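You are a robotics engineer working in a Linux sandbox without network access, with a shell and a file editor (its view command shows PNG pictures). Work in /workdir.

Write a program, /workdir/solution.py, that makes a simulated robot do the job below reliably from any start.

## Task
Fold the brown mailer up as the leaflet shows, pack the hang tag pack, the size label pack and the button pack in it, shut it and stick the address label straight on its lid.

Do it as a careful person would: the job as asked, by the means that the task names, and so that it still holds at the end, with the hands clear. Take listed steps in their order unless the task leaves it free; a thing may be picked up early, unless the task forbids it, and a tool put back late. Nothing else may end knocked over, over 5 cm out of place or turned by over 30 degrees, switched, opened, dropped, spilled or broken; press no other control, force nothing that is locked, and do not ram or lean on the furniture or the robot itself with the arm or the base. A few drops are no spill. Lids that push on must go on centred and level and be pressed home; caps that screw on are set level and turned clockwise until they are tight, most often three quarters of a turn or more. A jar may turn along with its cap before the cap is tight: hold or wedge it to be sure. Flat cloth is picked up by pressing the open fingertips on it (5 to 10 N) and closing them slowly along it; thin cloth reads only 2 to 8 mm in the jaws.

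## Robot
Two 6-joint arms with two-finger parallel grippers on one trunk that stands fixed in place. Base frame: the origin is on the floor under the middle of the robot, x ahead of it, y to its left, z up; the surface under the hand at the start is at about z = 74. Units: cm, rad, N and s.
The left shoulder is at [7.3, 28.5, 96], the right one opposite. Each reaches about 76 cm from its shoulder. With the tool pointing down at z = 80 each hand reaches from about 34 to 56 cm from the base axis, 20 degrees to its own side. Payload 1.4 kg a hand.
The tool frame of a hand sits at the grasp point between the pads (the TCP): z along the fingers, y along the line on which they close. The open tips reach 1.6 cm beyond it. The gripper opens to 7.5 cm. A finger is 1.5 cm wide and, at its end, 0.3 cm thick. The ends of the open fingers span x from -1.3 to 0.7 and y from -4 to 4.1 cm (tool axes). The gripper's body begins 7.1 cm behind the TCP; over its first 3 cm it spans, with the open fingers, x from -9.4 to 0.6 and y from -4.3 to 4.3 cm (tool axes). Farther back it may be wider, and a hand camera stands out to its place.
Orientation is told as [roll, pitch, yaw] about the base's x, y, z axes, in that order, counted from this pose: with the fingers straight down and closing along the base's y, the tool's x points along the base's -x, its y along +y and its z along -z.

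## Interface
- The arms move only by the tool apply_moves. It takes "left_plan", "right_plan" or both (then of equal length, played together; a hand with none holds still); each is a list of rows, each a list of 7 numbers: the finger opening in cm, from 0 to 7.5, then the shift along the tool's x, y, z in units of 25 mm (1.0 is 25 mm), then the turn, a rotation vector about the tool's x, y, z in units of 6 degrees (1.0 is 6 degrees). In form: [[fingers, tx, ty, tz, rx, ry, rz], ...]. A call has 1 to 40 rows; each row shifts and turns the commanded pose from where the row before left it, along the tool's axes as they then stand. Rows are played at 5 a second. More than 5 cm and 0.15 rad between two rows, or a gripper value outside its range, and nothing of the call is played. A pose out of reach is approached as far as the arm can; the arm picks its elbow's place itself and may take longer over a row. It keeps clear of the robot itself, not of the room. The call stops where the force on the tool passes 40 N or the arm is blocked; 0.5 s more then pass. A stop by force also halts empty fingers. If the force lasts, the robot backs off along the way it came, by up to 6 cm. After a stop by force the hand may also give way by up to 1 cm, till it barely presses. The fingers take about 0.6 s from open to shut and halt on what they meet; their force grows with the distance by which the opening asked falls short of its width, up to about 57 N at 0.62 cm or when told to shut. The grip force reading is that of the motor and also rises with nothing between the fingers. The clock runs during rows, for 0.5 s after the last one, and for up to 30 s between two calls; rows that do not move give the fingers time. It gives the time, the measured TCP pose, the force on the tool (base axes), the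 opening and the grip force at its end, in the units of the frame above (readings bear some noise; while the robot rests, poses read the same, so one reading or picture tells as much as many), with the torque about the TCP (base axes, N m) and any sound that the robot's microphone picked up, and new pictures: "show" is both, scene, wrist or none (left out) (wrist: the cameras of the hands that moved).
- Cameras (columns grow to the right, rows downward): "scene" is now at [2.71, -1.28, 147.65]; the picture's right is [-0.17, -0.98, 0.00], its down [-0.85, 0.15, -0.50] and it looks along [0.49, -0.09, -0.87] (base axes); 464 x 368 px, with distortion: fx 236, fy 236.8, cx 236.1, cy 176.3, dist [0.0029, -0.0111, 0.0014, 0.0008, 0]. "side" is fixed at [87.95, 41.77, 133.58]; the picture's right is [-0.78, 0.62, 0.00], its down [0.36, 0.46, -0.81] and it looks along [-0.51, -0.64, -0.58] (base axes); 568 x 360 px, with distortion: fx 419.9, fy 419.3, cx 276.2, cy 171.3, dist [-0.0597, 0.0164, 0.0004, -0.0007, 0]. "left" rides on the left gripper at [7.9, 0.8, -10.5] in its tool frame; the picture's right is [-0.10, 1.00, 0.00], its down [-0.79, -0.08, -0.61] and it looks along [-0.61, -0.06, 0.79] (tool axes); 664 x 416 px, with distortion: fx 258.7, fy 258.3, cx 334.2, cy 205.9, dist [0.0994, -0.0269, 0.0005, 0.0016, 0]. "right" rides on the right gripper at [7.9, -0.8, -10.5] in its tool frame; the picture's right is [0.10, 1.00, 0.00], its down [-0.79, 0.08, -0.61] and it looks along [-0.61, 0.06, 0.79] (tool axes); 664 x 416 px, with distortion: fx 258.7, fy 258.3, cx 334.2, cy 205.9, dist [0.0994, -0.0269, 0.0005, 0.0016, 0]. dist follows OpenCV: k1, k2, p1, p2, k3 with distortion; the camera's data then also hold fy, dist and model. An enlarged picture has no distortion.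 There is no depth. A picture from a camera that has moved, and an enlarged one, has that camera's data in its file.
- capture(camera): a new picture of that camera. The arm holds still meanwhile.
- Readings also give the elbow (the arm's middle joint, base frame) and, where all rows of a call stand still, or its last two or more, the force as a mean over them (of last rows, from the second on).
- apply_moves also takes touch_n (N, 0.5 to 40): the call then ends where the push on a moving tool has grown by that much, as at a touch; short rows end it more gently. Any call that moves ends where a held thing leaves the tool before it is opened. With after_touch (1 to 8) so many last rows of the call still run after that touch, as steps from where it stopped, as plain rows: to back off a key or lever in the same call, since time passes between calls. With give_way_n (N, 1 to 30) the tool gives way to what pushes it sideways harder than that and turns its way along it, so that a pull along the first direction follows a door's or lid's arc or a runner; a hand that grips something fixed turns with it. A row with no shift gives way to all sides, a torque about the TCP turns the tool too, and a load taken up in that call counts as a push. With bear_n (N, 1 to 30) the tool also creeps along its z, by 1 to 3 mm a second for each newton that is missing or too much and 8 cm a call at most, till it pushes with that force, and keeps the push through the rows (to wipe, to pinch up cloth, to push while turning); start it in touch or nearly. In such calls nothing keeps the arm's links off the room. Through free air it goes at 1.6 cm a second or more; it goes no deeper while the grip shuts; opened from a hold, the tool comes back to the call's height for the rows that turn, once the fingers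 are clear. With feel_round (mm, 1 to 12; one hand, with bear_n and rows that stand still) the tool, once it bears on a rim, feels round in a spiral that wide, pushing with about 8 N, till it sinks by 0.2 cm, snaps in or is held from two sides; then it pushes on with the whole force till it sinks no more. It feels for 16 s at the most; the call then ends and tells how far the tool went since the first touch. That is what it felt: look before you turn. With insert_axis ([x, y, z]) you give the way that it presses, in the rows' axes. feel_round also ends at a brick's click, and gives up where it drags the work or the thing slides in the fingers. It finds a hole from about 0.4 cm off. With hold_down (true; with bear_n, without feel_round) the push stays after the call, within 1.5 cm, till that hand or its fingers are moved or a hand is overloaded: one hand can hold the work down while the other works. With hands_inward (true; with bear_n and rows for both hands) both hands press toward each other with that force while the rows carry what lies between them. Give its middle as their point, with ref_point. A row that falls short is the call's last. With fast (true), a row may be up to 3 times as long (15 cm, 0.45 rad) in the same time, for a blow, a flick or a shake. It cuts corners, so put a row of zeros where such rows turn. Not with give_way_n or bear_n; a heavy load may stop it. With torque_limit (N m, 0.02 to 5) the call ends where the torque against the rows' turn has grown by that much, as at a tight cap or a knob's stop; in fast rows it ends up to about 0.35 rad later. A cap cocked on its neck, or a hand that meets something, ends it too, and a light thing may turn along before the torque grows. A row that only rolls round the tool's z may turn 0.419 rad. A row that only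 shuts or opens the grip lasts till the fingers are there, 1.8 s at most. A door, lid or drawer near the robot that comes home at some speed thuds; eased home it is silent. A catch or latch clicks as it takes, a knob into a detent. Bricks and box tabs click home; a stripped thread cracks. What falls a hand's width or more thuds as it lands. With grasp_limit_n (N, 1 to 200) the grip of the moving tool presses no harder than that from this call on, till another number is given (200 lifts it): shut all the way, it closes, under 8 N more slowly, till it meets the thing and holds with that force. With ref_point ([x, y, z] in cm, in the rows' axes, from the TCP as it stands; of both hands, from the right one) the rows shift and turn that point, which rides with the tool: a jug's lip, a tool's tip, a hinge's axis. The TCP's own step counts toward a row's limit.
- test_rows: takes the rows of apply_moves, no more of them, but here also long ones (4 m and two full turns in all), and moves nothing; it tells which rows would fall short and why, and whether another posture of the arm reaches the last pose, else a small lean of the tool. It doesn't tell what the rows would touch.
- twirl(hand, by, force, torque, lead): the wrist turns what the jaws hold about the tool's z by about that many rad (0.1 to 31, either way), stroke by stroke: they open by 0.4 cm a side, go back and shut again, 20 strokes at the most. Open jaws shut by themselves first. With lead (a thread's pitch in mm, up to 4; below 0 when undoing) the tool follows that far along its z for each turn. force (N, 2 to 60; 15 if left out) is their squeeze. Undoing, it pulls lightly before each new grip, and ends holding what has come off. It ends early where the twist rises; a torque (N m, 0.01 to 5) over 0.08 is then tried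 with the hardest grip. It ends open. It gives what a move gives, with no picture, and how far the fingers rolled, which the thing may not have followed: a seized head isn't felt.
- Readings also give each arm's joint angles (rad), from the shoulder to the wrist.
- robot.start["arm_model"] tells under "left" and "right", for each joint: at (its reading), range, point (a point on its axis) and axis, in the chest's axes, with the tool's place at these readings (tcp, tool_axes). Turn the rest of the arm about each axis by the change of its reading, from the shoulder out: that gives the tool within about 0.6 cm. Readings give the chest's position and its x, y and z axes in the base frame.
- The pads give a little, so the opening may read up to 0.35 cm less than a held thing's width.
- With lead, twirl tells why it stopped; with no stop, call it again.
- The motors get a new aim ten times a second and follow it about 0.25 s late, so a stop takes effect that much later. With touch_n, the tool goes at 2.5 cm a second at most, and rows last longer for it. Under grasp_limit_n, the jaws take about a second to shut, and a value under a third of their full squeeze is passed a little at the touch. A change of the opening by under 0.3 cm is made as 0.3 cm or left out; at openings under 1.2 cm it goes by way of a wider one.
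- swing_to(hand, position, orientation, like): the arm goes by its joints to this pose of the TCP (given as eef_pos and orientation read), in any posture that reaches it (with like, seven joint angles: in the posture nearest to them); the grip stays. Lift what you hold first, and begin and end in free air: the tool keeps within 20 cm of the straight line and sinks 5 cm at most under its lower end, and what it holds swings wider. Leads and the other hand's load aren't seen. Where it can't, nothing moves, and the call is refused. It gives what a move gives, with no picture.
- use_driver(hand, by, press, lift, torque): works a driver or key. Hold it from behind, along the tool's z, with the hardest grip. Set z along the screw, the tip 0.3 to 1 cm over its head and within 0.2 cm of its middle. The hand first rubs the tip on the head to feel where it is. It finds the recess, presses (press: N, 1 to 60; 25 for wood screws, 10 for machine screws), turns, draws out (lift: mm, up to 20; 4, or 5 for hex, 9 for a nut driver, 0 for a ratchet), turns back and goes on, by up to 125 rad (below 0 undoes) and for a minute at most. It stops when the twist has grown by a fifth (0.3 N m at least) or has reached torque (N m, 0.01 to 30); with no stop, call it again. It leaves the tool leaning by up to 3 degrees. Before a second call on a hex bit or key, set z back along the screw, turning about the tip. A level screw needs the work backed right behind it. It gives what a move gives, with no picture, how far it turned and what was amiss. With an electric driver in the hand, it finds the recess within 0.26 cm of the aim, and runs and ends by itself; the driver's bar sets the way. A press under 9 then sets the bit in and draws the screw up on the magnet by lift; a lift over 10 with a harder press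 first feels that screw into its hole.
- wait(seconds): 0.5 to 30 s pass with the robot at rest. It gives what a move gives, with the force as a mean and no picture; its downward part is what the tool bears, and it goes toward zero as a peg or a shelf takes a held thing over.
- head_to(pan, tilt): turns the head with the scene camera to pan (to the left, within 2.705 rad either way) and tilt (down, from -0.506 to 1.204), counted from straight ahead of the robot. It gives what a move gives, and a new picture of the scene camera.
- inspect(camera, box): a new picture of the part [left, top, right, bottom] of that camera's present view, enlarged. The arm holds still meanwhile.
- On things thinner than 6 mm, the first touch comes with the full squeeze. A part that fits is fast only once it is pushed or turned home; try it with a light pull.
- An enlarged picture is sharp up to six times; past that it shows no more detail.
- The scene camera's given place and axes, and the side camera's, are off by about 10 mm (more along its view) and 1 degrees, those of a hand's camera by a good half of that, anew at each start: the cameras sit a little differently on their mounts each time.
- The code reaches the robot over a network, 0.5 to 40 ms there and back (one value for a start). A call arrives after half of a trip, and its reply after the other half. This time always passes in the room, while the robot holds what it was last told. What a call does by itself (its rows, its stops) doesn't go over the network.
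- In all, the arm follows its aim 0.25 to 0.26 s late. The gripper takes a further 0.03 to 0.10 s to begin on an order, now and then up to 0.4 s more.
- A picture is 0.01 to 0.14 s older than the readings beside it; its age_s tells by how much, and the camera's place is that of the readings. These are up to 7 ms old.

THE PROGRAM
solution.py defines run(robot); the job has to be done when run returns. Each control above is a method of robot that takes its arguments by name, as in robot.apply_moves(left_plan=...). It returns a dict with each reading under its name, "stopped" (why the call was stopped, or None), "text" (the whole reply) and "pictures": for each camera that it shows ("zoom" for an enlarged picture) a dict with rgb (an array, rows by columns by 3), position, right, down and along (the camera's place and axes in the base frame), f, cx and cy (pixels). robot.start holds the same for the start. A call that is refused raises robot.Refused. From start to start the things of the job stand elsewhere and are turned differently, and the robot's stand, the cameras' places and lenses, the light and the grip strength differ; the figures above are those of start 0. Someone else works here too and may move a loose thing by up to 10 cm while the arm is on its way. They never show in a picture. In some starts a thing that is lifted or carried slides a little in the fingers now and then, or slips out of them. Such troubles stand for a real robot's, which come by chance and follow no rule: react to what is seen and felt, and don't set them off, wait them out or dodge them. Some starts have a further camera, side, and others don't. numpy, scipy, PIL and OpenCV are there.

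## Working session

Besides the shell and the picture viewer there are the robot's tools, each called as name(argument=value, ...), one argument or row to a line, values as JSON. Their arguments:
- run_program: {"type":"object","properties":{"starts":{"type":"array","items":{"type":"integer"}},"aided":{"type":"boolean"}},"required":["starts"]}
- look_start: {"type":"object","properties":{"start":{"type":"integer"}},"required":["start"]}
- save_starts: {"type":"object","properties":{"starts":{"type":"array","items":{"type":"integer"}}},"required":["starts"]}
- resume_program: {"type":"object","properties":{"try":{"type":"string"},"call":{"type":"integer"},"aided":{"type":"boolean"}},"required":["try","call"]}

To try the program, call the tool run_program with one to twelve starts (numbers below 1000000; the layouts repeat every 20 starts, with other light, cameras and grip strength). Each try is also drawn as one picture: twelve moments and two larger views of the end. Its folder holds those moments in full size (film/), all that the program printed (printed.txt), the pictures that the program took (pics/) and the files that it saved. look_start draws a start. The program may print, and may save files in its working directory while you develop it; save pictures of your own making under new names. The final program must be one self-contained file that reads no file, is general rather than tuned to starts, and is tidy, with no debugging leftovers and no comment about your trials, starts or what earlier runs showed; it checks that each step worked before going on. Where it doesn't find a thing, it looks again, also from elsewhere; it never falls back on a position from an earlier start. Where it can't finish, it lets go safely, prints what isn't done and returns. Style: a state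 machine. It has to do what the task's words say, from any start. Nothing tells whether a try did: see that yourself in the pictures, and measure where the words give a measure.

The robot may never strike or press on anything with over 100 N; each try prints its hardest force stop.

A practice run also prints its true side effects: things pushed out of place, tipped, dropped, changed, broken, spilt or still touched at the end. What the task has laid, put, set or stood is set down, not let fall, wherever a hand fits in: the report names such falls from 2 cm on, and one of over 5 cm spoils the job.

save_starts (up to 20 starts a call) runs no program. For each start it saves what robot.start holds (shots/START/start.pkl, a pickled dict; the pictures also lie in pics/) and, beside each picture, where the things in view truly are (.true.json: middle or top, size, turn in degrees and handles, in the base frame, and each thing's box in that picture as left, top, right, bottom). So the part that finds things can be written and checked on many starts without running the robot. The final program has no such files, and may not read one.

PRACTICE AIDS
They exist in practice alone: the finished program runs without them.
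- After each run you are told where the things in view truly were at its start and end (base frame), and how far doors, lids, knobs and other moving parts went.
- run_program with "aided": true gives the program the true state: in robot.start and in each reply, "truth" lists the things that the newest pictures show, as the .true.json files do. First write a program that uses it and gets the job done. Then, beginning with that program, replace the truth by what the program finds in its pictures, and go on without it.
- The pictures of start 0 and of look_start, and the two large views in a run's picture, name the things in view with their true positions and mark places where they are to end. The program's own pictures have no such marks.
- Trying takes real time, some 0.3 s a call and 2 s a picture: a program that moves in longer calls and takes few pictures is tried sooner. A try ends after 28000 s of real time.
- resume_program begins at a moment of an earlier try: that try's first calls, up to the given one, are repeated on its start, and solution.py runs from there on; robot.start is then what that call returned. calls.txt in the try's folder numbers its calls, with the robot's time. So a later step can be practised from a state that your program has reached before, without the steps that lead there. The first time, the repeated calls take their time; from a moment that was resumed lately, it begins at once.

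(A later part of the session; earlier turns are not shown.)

```bash
cd /workdir; head -40 runs/071_start9/printed.txt
```

```text
at r tip [  2.75 -16.94   5.69] e [ 0.03 -0.25 -0.14] er 0 f [ 0.   0.2 -0.1] read [ 2. -1. -2.] g 5.02
>>  ([39.4, -4.5, 74.1], 5.0, 0) B=86 lfe=87 lbe=93 lo=37 lt=-1 li=44 ro=43 ri=34
100 r tip [ 2.89 -7.76  5.76] e [ 0.17  0.   -0.04] er 0 f [-1.2 -0.8 -2.7] read [-1.  1.  2.] g 4.03
>>  ([39.4, -4.5, 74.1], 5.0, 0) lfe=87 rfe=90 lbe=93 rbe=91 lo=37 lt=-1 li=44 ro=90 rt=13 ri=98
152 r tip [ 2.72 -7.6   4.72] e [-0.    0.49  0.15] er 1 f [ 0.9  0.8 -2.6] read [-3. -1.  3.] g 2.05
>>  ([39.4, -4.4, 74.1], 5.0, 0) lfe=87 rfe=90 lbe=93 rbe=90 lo=37 lt=-1 li=44 ro=90 rt=17 ri=134
   STOP 551 stopped in row 6 (right hand): the held thing left the tool; the commanded pose is now the measured one
   STOP 552 stopped in row 1 (right hand): the held thing left the tool; the commanded pose is now the measured one
deep r tip [ 3.09 -8.04  2.26] e [0.59 0.51 0.26] er 2 f [-1.3  0.3 -4.8] read [ 1. -1.  3.] g 1.31
>>  ([39.7, -4.5, 74.1], 6.0, 0) lfe=87 rfe=90 lbe=92 rbe=90 lo=37 lt=-1 li=44 ro=90 rt=52 ri=122
20 r tip [ 2.78 -8.06  1.74] e [0.28 0.49 0.04] er 1 f [  1.5   1.5 -15.8] read [ 1. -2. 16.] g 1.28
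>>  ([39.7, -4.5, 74.1], 6.0, 0) lfe=87 rfe=90 lbe=92 rbe=90 lo=37 lt=-1 li=44 ro=90 rt=64 ri=112
25 r tip [ 2.68 -8.12  1.63] e [ 0.18  0.43 -0.08] er 1 f [  2.2   2.1 -20.1] read [ 1. -4. 23.] g 1.31
>>  ([39.7, -4.5, 74.1], 6.0, 0) lfe=87 rfe=90 lbe=92 rbe=90 lo=37 lt=-1 li=44 ro=90 rt=70 ri=106
30 r tip [ 2.31 -8.25  1.15] e [-0.19  0.3  -0.55] er 0 f [  2.1   2.6 -22.8] read [ 0. -7. 27.] g 1.31
>>  ([39.7, -4.5, 74.1], 6.0, 0) lfe=87 rfe=90 lbe=92 rbe=90 lo=37 lt=-1 li=44 ro=90 rt=70 ri=106
33 r tip [ 2.21 -8.32  1.07] e [-0.29  0.23 -0.63] er 0 f [  2.5   2.8 -25.4] read [-0. -5. 29.] g 1.31
>>  ([39.7, -4.5, 74.1], 6.0, 0) lfe=87 rfe=90 lbe=92 rbe=90 lo=37 lt=-1 li=44 ro=90 rt=70 ri=106
36 r tip [ 2.23 -8.34  1.1 ] e [-0.27  0.21 -0.6 ] er 1 f [  2.5   3.1 -28. ] read [-0. -6. 32.] g 1.31
>>  ([39.7, -4.5, 74.1], 6.0, 0) lfe=87 rfe=90 lbe=92 rbe=90 lo=37 lt=-1 li=44 ro=90 rt=71 ri=106
39 r tip [ 2.2  -8.35  1.06] e [-0.3   0.2  -0.64] er 0 f [  3.2   3.4 -30.7] read [-3. -7. 34.] g 1.31
>>  ([39.7, -4.5, 74.1], 6.0, 0) lfe=87 rfe=90 lbe=92 rbe=90 lo=37 lt=-1 li=44 ro=90 rt=70 ri=106
open r tip [ 2.45 -8.28  2.29] e [-0.05  0.22 -0.21] er 1 f [-0.9 -0.6  1.9] read [-1.  0.  0.] g 2.98
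>>  ([39.6, -4.5, 74.1], 6.0, 0) lfe=87 rfe=89 lbe=93 rbe=89 lo=37 lt=-1 li=44 ro=89 rt=57 ri=109
>>  ([34.7, 2.1, 77.8], -25.0, 40) F=80 lfe=84 rfe=86 rbe=89 lo=37 lt=-1 li=44 ro=50 rt=38 ri=72
wall r tip [-1.31 -6.95  7.06] e [-2.32  1.55  4.06] er 4 f [ 12.9   6.4 -38.5] read [-1. -0.  2.] g 0.26
at l tip [ 3.84 18.13  6.15] e [1.12 1.14 0.82] er 3 f [-0.4 -1.7 -2.2] read [2. 3. 1.] g 4.9
>>  ([36.9, 4.0, 76.8], -19.0, 27) F=83 lfe=84 rfe=109 lbe=85 rbe=89 lo=54 li=51 ro=82 rt=38 ri=72
100 l tip [4.63 9.42 6.75] e [1.91 1.65 0.95] er 6 f [-2.1 -3.2 -4.7] read [-0.  6.  3.] g 3.9
>>  ([37.0, 3.3, 76.8], -19.0, 26) F=83 B=38 lfe=109 rfe=110 lbe=92 lo=92 lt=9 li=111 ro=82 rt=38 ri=72
152 l tip [4.68 9.35 6.29] e [1.96 1.26 1.71] er 6 f [-1.5 -4.3 -4. ] read [1. 6. 4.] g 2.3
>>  ([37.1, 3.0, 76.8], -20.0, 26) F=83 B=37 lfe=92 rfe=110 lbe=90 lo=91 lt=20 li=128 ro=83 rt=38 ri=72
deep l tip [5.63 8.92 5.84] e [3.13 0.37 3.84] er 10 f [ 11.7  -2.6 -20.8] read [-8.  5. 24.] g 1.5
>>  ([37.7, 1.8, 76.8], -21.0, 23) F=84 B=37 lfe=90 rfe=104 lbe=90 lo=90 lt=36 li=126 ro=83 rt=38 ri=72
20 l tip [5.43 8.7  4.67] e [2.93 0.15 2.97] er 9 f [  6.5  -3.5 -24.1] read [-6.  6. 26.] g 1.41
>>  ([37.8, 1.7, 76.7], -21.0, 21) F=84 B=36 lfe=90 rfe=102 lbe=90 lo=90 lt=44 li=124 ro=83 rt=38 ri=72
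25 l tip [4.97 8.58 4.14] e [2.46 0.03 2.43] er 8 f [  6.8  -3.7 -27.1] read [-7.  7. 30.] g 1.38
>>  ([37.8, 1.7, 76.7], -21.0, 19) F=85 B=36 lfe=90 rfe=102 lbe=90 lo=90 lt=48 li=123 ro=82 rt=38 ri=72
30 l tip [3.94 8.56 2.79] e [1.44 0.01 1.09] er 6 f [  2.6  -4.  -26.7] read [-5.  6. 29.] g 1.44
>>  ([37.8, 1.5, 76.5], -20.0, 14) F=84 B=36 lfe=90 rfe=88 lbe=90 lo=90 lt=54 li=123 ro=80 rt=38 ri=72
```

```bash
cd /workdir; cat p1_core.py; cat dev.py; cat b.sh
```

```text
"""Fold a roll-end mailer, put three packs in it, shut it and stick the address label on its lid.

Lengths are in cm and angles in degrees, except for joint angles and rotation vectors (rad).
The mailer's own frame has its origin on the table under the middle of the base, u towards the
back wall, v to the left and z up.
"""
import re
from typing import NamedTuple

import cv2
import numpy as np
from scipy.spatial.transform import Rotation

TABLE = 74.0
SIDE = {"left": 1, "right": -1}
OTHER = {"left": "right", "right": "left"}
TIP = np.array([0.0, 0.0, 1.6])          # middle of the fingers' ends, in the tool frame
UP = np.array([0.0, 0.0, 1.0])
FREE = np.zeros(3)


class Trouble(Exception):
    """A step did not work."""


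# ---------------------------------------------------------------- geometry

def vec(*x):
    return np.array(x, float)


def unit(v):
    return np.asarray(v, float) / np.linalg.norm(v)


def rot(w):
    return cv2.Rodrigues(np.asarray(w, float))[0]


def rotvec(R):
    return Rotation.from_matrix(R).as_rotvec()


def cos_sin(deg):
    return np.cos(np.radians(deg)), np.sin(np.radians(deg))


def wrap(deg, period=360.0):
    return (deg + period / 2) % period - period / 2


def yawed(deg):
    return rot(vec(0, 0, np.radians(deg)))


def ahead(deg):
    """Leans a downward tool so that its tip leads towards +x."""
    return rot(vec(0, -np.radians(deg), 0))


def leftward(deg):
    """Leans a downward tool so that its tip leads towards +y."""
    return rot(vec(np.radians(deg), 0, 0))


def down(camera):
    """The tool pointing down, with its camera side facing this compass direction."""
    return yawed(camera) @ np.diag([1.0, -1.0, -1.0])


def slopes(f, x, step):
    """A function's value and its derivatives, by central differences."""
    return f(x), np.stack([(f(x + d) - f(x - d)) / (2 * d.sum()) for d in np.diag(step)], 1)


def robust_fit(linearised, start, spread, scales, noise=0.4):
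    """Gauss-Newton with a shrinking outlier scale and a Gaussian prior round the start."""
    x = np.array(start, float)
    prior = np.diag(1 / np.asarray(spread, float) ** 2)
    for scale in scales:
        e, J = linearised(x)
        w = 1 / (1 + (e / scale) ** 2) ** 2 / max(noise, 2 * scale) ** 2
        x -= np.linalg.solve(J.T @ (J * w[:, None]) + prior, J.T @ (w * e) + prior @ (x - start))
    return x


def through_pose(residual, pose_of, x):
    """Linearises a residual that depends on x only by way of a camera pose."""
    p, R = pose_of(x)
    e, by_pose = slopes(lambda d: residual(p + d[:3], rot(d[3:]) @ R), np.zeros(6), [0.06] * 3 + [0.002] * 3)
    moved = [pose_of(x + d) for d in np.eye(len(x)) * 1e-4]
    return e, by_pose @ np.array([np.r_[p1 - p, (R1 @ R.T)[[2, 0, 1], [1, 2, 0]]] for p1, R1 in moved]).T / 1e-4


# ---------------------------------------------------------------- arms

class Arm:
    """One arm's kinematics, with the errors between its motors' readings and its true pose.

    errors: six joint offsets, sag of elbow and wrist, scale of two wrist joints, a shift and a tilt
    of the whole arm, and the shift and turn of the hand camera on its mount.
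    """
    JOINTS = [0, 1, 3, 4, 5, 6]
    STIFFNESS = vec(7000, 7500, 7500, 1400, 1100, 1100)      # N cm / rad
    SPREAD = np.r_[np.radians([1.5, 1.0, 1.0, 3.5, 3.5, 3.5, 0.12, 0.25, 0.5, 0.4]), [3.0] * 3, np.radians([1.0] * 2),
                   [0.5] * 3, np.radians([1.2] * 3)]
    USUAL = np.r_[np.radians([0, 0, 0, 0, 0, 0, 0.45, -0.25]), np.zeros(13)]

    def __init__(self, model, chest):
        self.zero = vec(*model["at"])[self.JOINTS]
        self.limits = np.array(model["range"], float)[self.JOINTS]
        self.points = np.array(model["point"], float)[self.JOINTS] + chest
        self.axes = np.array([unit(model["axis"][j]) for j in self.JOINTS])
        self.tcp = vec(*model["tcp"]) + chest
        self.tool = Rotation.from_matrix(np.array(model["tool_axes"]).T).as_matrix()
        self.errors = np.zeros(len(self.SPREAD))

    def chain(self, q):
        """Tool place and axes, and each joint's point and axis, for an arm without errors."""
        R, t, points, axes = np.eye(3), np.zeros(3), [], []
        for point, axis, angle in zip(self.points, self.axes, q - self.zero):
            points.append(R @ point + t)
            axes.append(R @ axis)
            R = R @ rot(axis * angle)
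            t = points[-1] - R @ point
        return R @ self.tcp + t, R @ self.tool, np.array(points), np.array(axes)

    def bend(self, q, errors):
        """What the true joint angles have over the motors' ones."""
        p, R, points, axes = self.chain(q)
        masses = np.array([(points[2] + points[3]) / 2, points[3], points[4], p + R @ vec(-4, 0, -11)])
        load = [np.cross(masses[j - 2:] - points[j], -UP) @ axes[j] @ vec(0.1, 0.04, 0.04, 0.08)[j - 2:] for j in (2, 3)]
        wrist = errors[7] * load[1] + errors[8] * (q[3] - 0.6)
        return errors[:6] + vec(0, 0, errors[6] * load[0], wrist, errors[9] * (q[4] - 1.57), 0)

    def true_chain(self, q, errors):
        p, R, points, axes = self.chain(q + self.bend(q, errors) if errors.any() else q)
        tilt = rot(np.r_[errors[13:15], 0])
        shift = errors[10:13] + self.points[0] - tilt @ self.points[0]
        return tilt @ p + shift, tilt @ R, points @ tilt.T + shift, axes @ tilt.T

    def true_pose(self, q, errors=None):
        return self.true_chain(q, self.errors if errors is None else errors)[:2]

    def give_per_newton(self, q, part=TIP):
        """How far each joint's aim has to lead for a force at a part of the tool."""
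        p, R, points, axes = self.chain(q)
        return np.cross(axes, p + R @ part - points) / self.STIFFNESS[:, None]

    def solve(self, p, R, seed, errors=None):
        """Motor angles that put the true tool at a pose, and by how far they miss it (cm)."""
        best = None
        for q in (seed, vec(*seed[:3], 0.5, 1.57, 1.2), vec(*seed[:3], 0.5, 1.57, -1.2)):
            for _ in range(40):
                here, turned, points, axes = self.true_chain(q, self.errors if errors is None else errors)
                miss = np.r_[p - here, 20 * rotvec(R @ turned.T)]
                if np.linalg.norm(miss) < 0.005:
                    return q, 0.0
                J = np.r_[np.cross(axes, here - points).T, 20 * axes.T]
                dq = np.linalg.solve(J.T @ J + np.eye(6), J.T @ miss)
                q = np.clip(q + dq / max(1, np.abs(dq).max() / 0.4), *self.limits.T)
            if best is None or np.linalg.norm(miss) < best[1] - 0.1:
                best = q, np.linalg.norm(miss)
        return best


class Stop(NamedTuple):
    """A true tool pose with the fingers' opening and the force (N) that a part of it is to exert there. None keeps either."""
    p: np.ndarray
    R: np.ndarray
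    g: float = None
    push: np.ndarray = FREE
    part: np.ndarray = TIP


class Hands:
    """Moves both tools through stops. The joints are springs: aim = where a hand should be + give, which makes its push."""

    def __init__(self, robot):
        self.robot, self.last = robot, robot.start
        self.arm = {h: Arm(robot.start["arm_model"][h], vec(*robot.start["chest position"])) for h in SIDE}
        self.opening = {h: min(7.5, self.last[h + "_grip_width"]) for h in SIDE}
        self.want, self.give, self.sent, self.clicks = {}, {}, {}, 0
        for h in SIDE:
            self.resync(h)

    def resync(self, h):
        self.want[h], self.give[h], self.sent[h] = self.joints(h), np.zeros(6), self.reading(h)

    def settle(self, h):
        """Counts on from where the hand has got to, under the strain that it now has."""
        q = self.joints(h)
        self.want[h], self.give[h] = q, self.want[h] + self.give[h] - q

    def joints(self, h):
        """The motors' angles, taken from the pose reading, which has less noise than theirs."""
        arm, read = self.arm[h], vec(*self.last[h + "_joint angles"])[Arm.JOINTS]
        q, miss = arm.solve(*self.reading(h), read, 0 * arm.errors)
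        return q if miss < 0.05 else read

    def reading(self, h):
        turn = Rotation.from_euler("xyz", self.last[h + "_orientation"]).as_matrix()
        return vec(*self.last[h + "_eef_pos"]), turn @ down(180)

    def pose(self, h):
        return self.arm[h].true_pose(self.joints(h))

    def goal(self, h):
        return self.arm[h].true_pose(self.want[h])

    def width(self, h):
        return self.last[h + "_grip_width"]

    def force(self, h):
        """The force that the tip exerts, by how far the joints give."""
        q = self.joints(h)
        return np.linalg.lstsq(self.arm[h].give_per_newton(q), self.want[h] + self.give[h] - q, rcond=None)[0]

    def reaches(self, h, p, R, margin=0.05):
        q, miss = self.arm[h].solve(p, R, self.want[h])
        return miss < 0.05 and np.abs(self.arm[h].limits - q[:, None]).min() > margin

    def solve(self, h, p, R, seed):
        q, miss = self.arm[h].solve(p, R, seed)
        if miss > 1.0:
            raise Trouble(f"the {h} hand does not reach {np.round(p, 1)}")
        return q

    def move(self, step=2.0, turn=7.0, show="none", options=None, **ways):
        """Straight lines from stop to stop; both hands' lists are played side by side."""
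        ways = {h: way if isinstance(way, list) else [way] for h, way in ways.items()}
        tracks = {h: [(self.want[h], self.give[h], self.opening[h])] for h in ways}
        for stops in zip(*ways.values()):
            legs, count = {}, 1
            for h, (p, R, g, push, part) in zip(ways, stops):
                q, give, opening = tracks[h][-1]
                p0, R0 = self.arm[h].true_pose(q)
                more = 0 * give if push is None else self.arm[h].give_per_newton(self.arm[h].solve(p, R, q)[0], part) @ push - give
                legs[h] = p0, R0, p - p0, rotvec(R0.T @ R), give, more, opening if g is None else g
                need = max(np.linalg.norm(p - p0) / step, np.degrees(np.linalg.norm(legs[h][3])) / turn, abs(more).max() / 0.03)
                count = max(count, int(np.ceil(need - 0.05)))
            for h, (p0, R0, shift, swing, give, more, g) in legs.items():
                for k in np.arange(1, count + 1) / count:
                    tracks[h].append((self.solve(h, p0 + k * shift, R0 @ rot(k * swing), tracks[h][-1][0]), give + k * more, g))
        return self.play(tracks, show, options)

    def swing(self, **stops):
        """Goes through free air by the joints, which suits large turns of the wrist."""
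        tracks = {}
        for h, (p, R, g, *_) in stops.items():
            g = self.opening[h] if g is None else g
            tracks[h] = [(self.want[h], self.give[h], g), (self.solve(h, p, R, self.want[h]), np.zeros(6), g)]
        self.play(tracks)
        for h in stops:
            self.anchor(h)
        return self.last

    def anchor(self, h):
        """Tells the robot a free hand's aim in absolute terms, since it shifts the aim of a hand that was held back."""
        p, R = self.arm[h].chain(self.want[h])[:2]
        try:
            self.last = self.robot.swing_to(hand=h, position=p.tolist(), like=np.insert(self.want[h], 2, 0).tolist(),
                                            orientation=Rotation.from_matrix(R @ down(180).T).as_euler("xyz").tolist())
        except self.robot.Refused:
            print("   no anchor", h)
            return
        self.sent[h] = p, R
        if self.last["stopped"]:
            self.resync(h)

    def play(self, tracks, show="none", options=None):
        """Has lists of (motor angles, give, opening) played. Card slipping past a finger ends a call; then it goes on."""
        while True:
            aims = {h: (self.want[h], self.give[h], self.opening[h]) for h in SIDE}
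            rows, legs = self.rows(tracks)
            for i in range(0, len(legs), 40):
                plans = {h + "_plan": rows[h][i:i + 40] for h in rows}
                self.last = self.robot.apply_moves(show=show if i + 40 >= len(legs) else "none", **plans, **(options or {}))
                self.clicks += self.last["text"].count("click")
                if self.last["stopped"]:
                    break
            else:
                return self.last
            for h in SIDE:
                self.resync(h)
            if "left the tool" not in self.last["stopped"]:
                return self.last
            reached = legs[i + int(re.search(r"row (\d+)", self.last["stopped"])[1]) - 1]
            left = legs[-1] + 1 - reached
            tracks = {h: [(self.want[h], self.give[h], 0)] + (tracks[h][reached:] if h in tracks else [aims[h]] * left) for h in SIDE}

    def rows(self, tracks):
        """The rows for each hand, and for each row the point of the tracks that it heads for."""
        rows, owners = {h: [] for h in tracks}, []
        for i in range(1, len(next(iter(tracks.values())))):
            count = 1
            while True:
                legs = {h: self.leg(h, track[i - 1], track[i], count) for h, track in tracks.items()}
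                if all(np.linalg.norm(row[1:4]) < 1.7 and np.linalg.norm(row[4:]) < 1.4 for leg, _ in legs.values() for row in leg):
                    break
                count += 1
            owners += [i] * count
            for h, (leg, end) in legs.items():
                rows[h] += leg
                self.sent[h], (self.want[h], self.give[h], self.opening[h]) = end, tracks[h][i]
        return rows, owners

    def leg(self, h, start, end, count):
        rows, (p0, R0) = [], self.sent[h]
        q0, q1 = start[0] + start[1], end[0] + end[1]
        for k in np.arange(1, count + 1) / count:
            p, R = self.arm[h].chain(q0 + k * (q1 - q0))[:2]
            rows.append(np.r_[end[2], R0.T @ (p - p0) / 2.5, np.degrees(rotvec(R0.T @ R)) / 6].tolist())
            p0, R0 = p, R
        return rows, (p0, R0)

    def rest(self, h, g=None, rows=2, show="none", options=None):
        """Stands still, to work the fingers or to let the arm settle."""
        return self.play({h: [(self.want[h], self.give[h], self.opening[h] if g is None else g)] * (rows + 1)}, show, options)
# ---------------------------------------------------------------- DEV ONLY
import pickle,base64,zlib
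np.set_printoptions(precision=2,suppress=True,linewidth=200)
SHORT={'front wall':'F','back wall':'B','left front ear':'lfe','right front ear':'rfe','left back ear':'lbe','right back ear':'rbe','left outer wall':'lo','left wall top':'lt','left inner wall':'li','right outer wall':'ro','right wall top':'rt','right inner wall':'ri','lid':'lid','tuck flap':'tk','left lid wing':'lw','right lid wing':'rw'}
class Counting:
    def __init__(s,r): s._r=r; s.n=0; s.start=r.start; s.Refused=r.Refused
    def __getattr__(s,k):
        f=getattr(s._r,k)
        def g(**kw):
            if k=='apply_moves' and globals().get('TEST'):
                s.n+=1; t=s._r.test_rows(**{a:v for a,v in kw.items() if a.endswith('_plan')})['text']
                if 'fall short' in t: print('   SHORT',s.n+1,t[t.find('(row'):][:130])
            s.n+=1; r=f(**kw)
            if r.get('stopped'): print('   STOP',s.n,r['stopped'][:260])
            for l in r.get('text','').split('\n'):
                if any(w in l.lower() for w in('sound','heard','click','thud','microph')): print('   SOUND',s.n,l[:90])
            return r
        return g
class Dev(Job):
    def __init__(s,robot):
        ck=globals().get('CKPT'); robot=Counting(robot); s.T={}; s.now={}
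        if not ck: Job.__init__(s,robot); s.name=None; return
        d=pickle.loads(zlib.decompress(base64.b64decode(ck))); s.__dict__.update(d['job']); s.robot=robot; robot.n=d['n']; s.name=d['name']
        s.hands=object.__new__(Hands); s.hands.__dict__.update(d['hands']); s.hands.robot=robot; s.hands.arm={}; s.hands.clicks=0
        for h in SIDE: a=s.hands.arm[h]=object.__new__(Arm); a.__dict__.update(d['arm'][h])
        if 'aim' in d['hands']: s.hands.want=s.hands.__dict__.pop('aim'); s.hands.give={h:np.zeros(6) for h in SIDE}
        if np.abs(vec(*robot.start['right_eef_pos'])-s.hands.last['right_eef_pos']).max()>.3 or np.abs(vec(*robot.start['left_eef_pos'])-s.hands.last['left_eef_pos']).max()>.3:
            s.hands.last=robot.start; print('resynced')
            for h in SIDE: s.hands.resync(h); s.hands.opening[h]=min(7.5,s.hands.width(h))
    def ck(s,name):
        H={k:v for k,v in s.hands.__dict__.items() if k not in('robot','arm')}; H['last']={k:v for k,v in H['last'].items() if k not in('pictures','truth')}
        d=dict(job={k:v for k,v in s.__dict__.items() if k not in('robot','hands')},hands=H,arm={h:a.__dict__ for h,a in s.hands.arm.items()},n=s.robot.n,name=name)
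        open(f'ck_{name}.txt','w').write(f"{s.robot.n} "+base64.b64encode(zlib.compress(pickle.dumps(d))).decode())
    def tr(s,tag='',cams=('scene','side'),use=False):
        T={}
        for c in cams: T.update({t['name'].replace('brown mailer ',''):t for t in s.robot.capture(camera=c).get('truth',[])})
        s.T=T; s.now.update({v:T[k]['now'] for k,v in SHORT.items() if k in T}); t=T.get('brown mailer')
        print('>>',tag,(t['centre'],t['yaw']+90,t['tilt']) if t else '?',' '.join(f"{v}={T[k]['now']:.0f}" for k,v in SHORT.items() if k in T and abs(T[k]['now'])>0.6))
        if use:
            for k in SHORT:
                if k in T: s.folds[k.replace(' wall top',' top').replace(' wall','').replace(' flap','').replace('lid wing','wing')]=T[k]['now']
        if t and use:
            if not hasattr(s,'gauge'): s.gauge=s.centre-vec(*t['centre'][:2],74),s.yaw-t['yaw']-90
            s.centre=vec(*t['centre'][:2],74)+s.gauge[0]; s.yaw=t['yaw']+90+s.gauge[1]
    def st(s,tag,*hs,part=TIP):
        for h in hs or SIDE:
            p,R=s.hands.pose(h); c,Rc=s.hands.goal(h); B=yawed(s.yaw)
            print(tag,h[0],'tip',s.where(h,part),'e',(p+R@part-c-Rc@part)@B,'er %.0f'%np.degrees(np.linalg.norm(rotvec(R@Rc.T))),'f',(s.hands.force(h)@B).round(1),'read',(vec(*s.hands.last[h+'_contact_force'])@B).round(0),'g',s.hands.width(h))
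    def zoom(s,cam='side',p=(0,0,5),rad=14):
        v=View(s.robot.capture(camera=cam)['pictures'][cam],vec(0,0)); P=s.world(p); x,y=v.pixels(P); r=v.focal[0]*rad/np.linalg.norm(P-v.p); rx=r*v.size[0]/v.size[1]
        s.robot.inspect(camera=cam,box=[int(max(0,x-rx)),int(max(0,y-r)),int(min(v.size[0],x+rx)),int(min(v.size[1],y+r))])
    def go(s,h,*a,step=2,options=None,**k): return s.hands.move(step=step,options=options,**{h:s.at(*a,**k)})
    def way(s,h,pts,R,g=None,part=TIP,push=FREE,**k): return s.hands.move(**k,**{h:[s.at(p,R,g,part,push) for p in pts]})
#!/bin/bash
# b.sh exp.py [RUN ckname]
cd /workdir; cat p1_core.py p2_see.py p3_job.py dev.py $1 > solution.py
if [ -n "$2" ]; then d=$(ls -d runs/$2* | tail -1); read n c < <(cat $d/ck_$3.txt; echo); echo "CKPT='$c'" >> solution.py; echo "try $(basename $d) call $n"; fi
python3 -m py_compile solution.py
```

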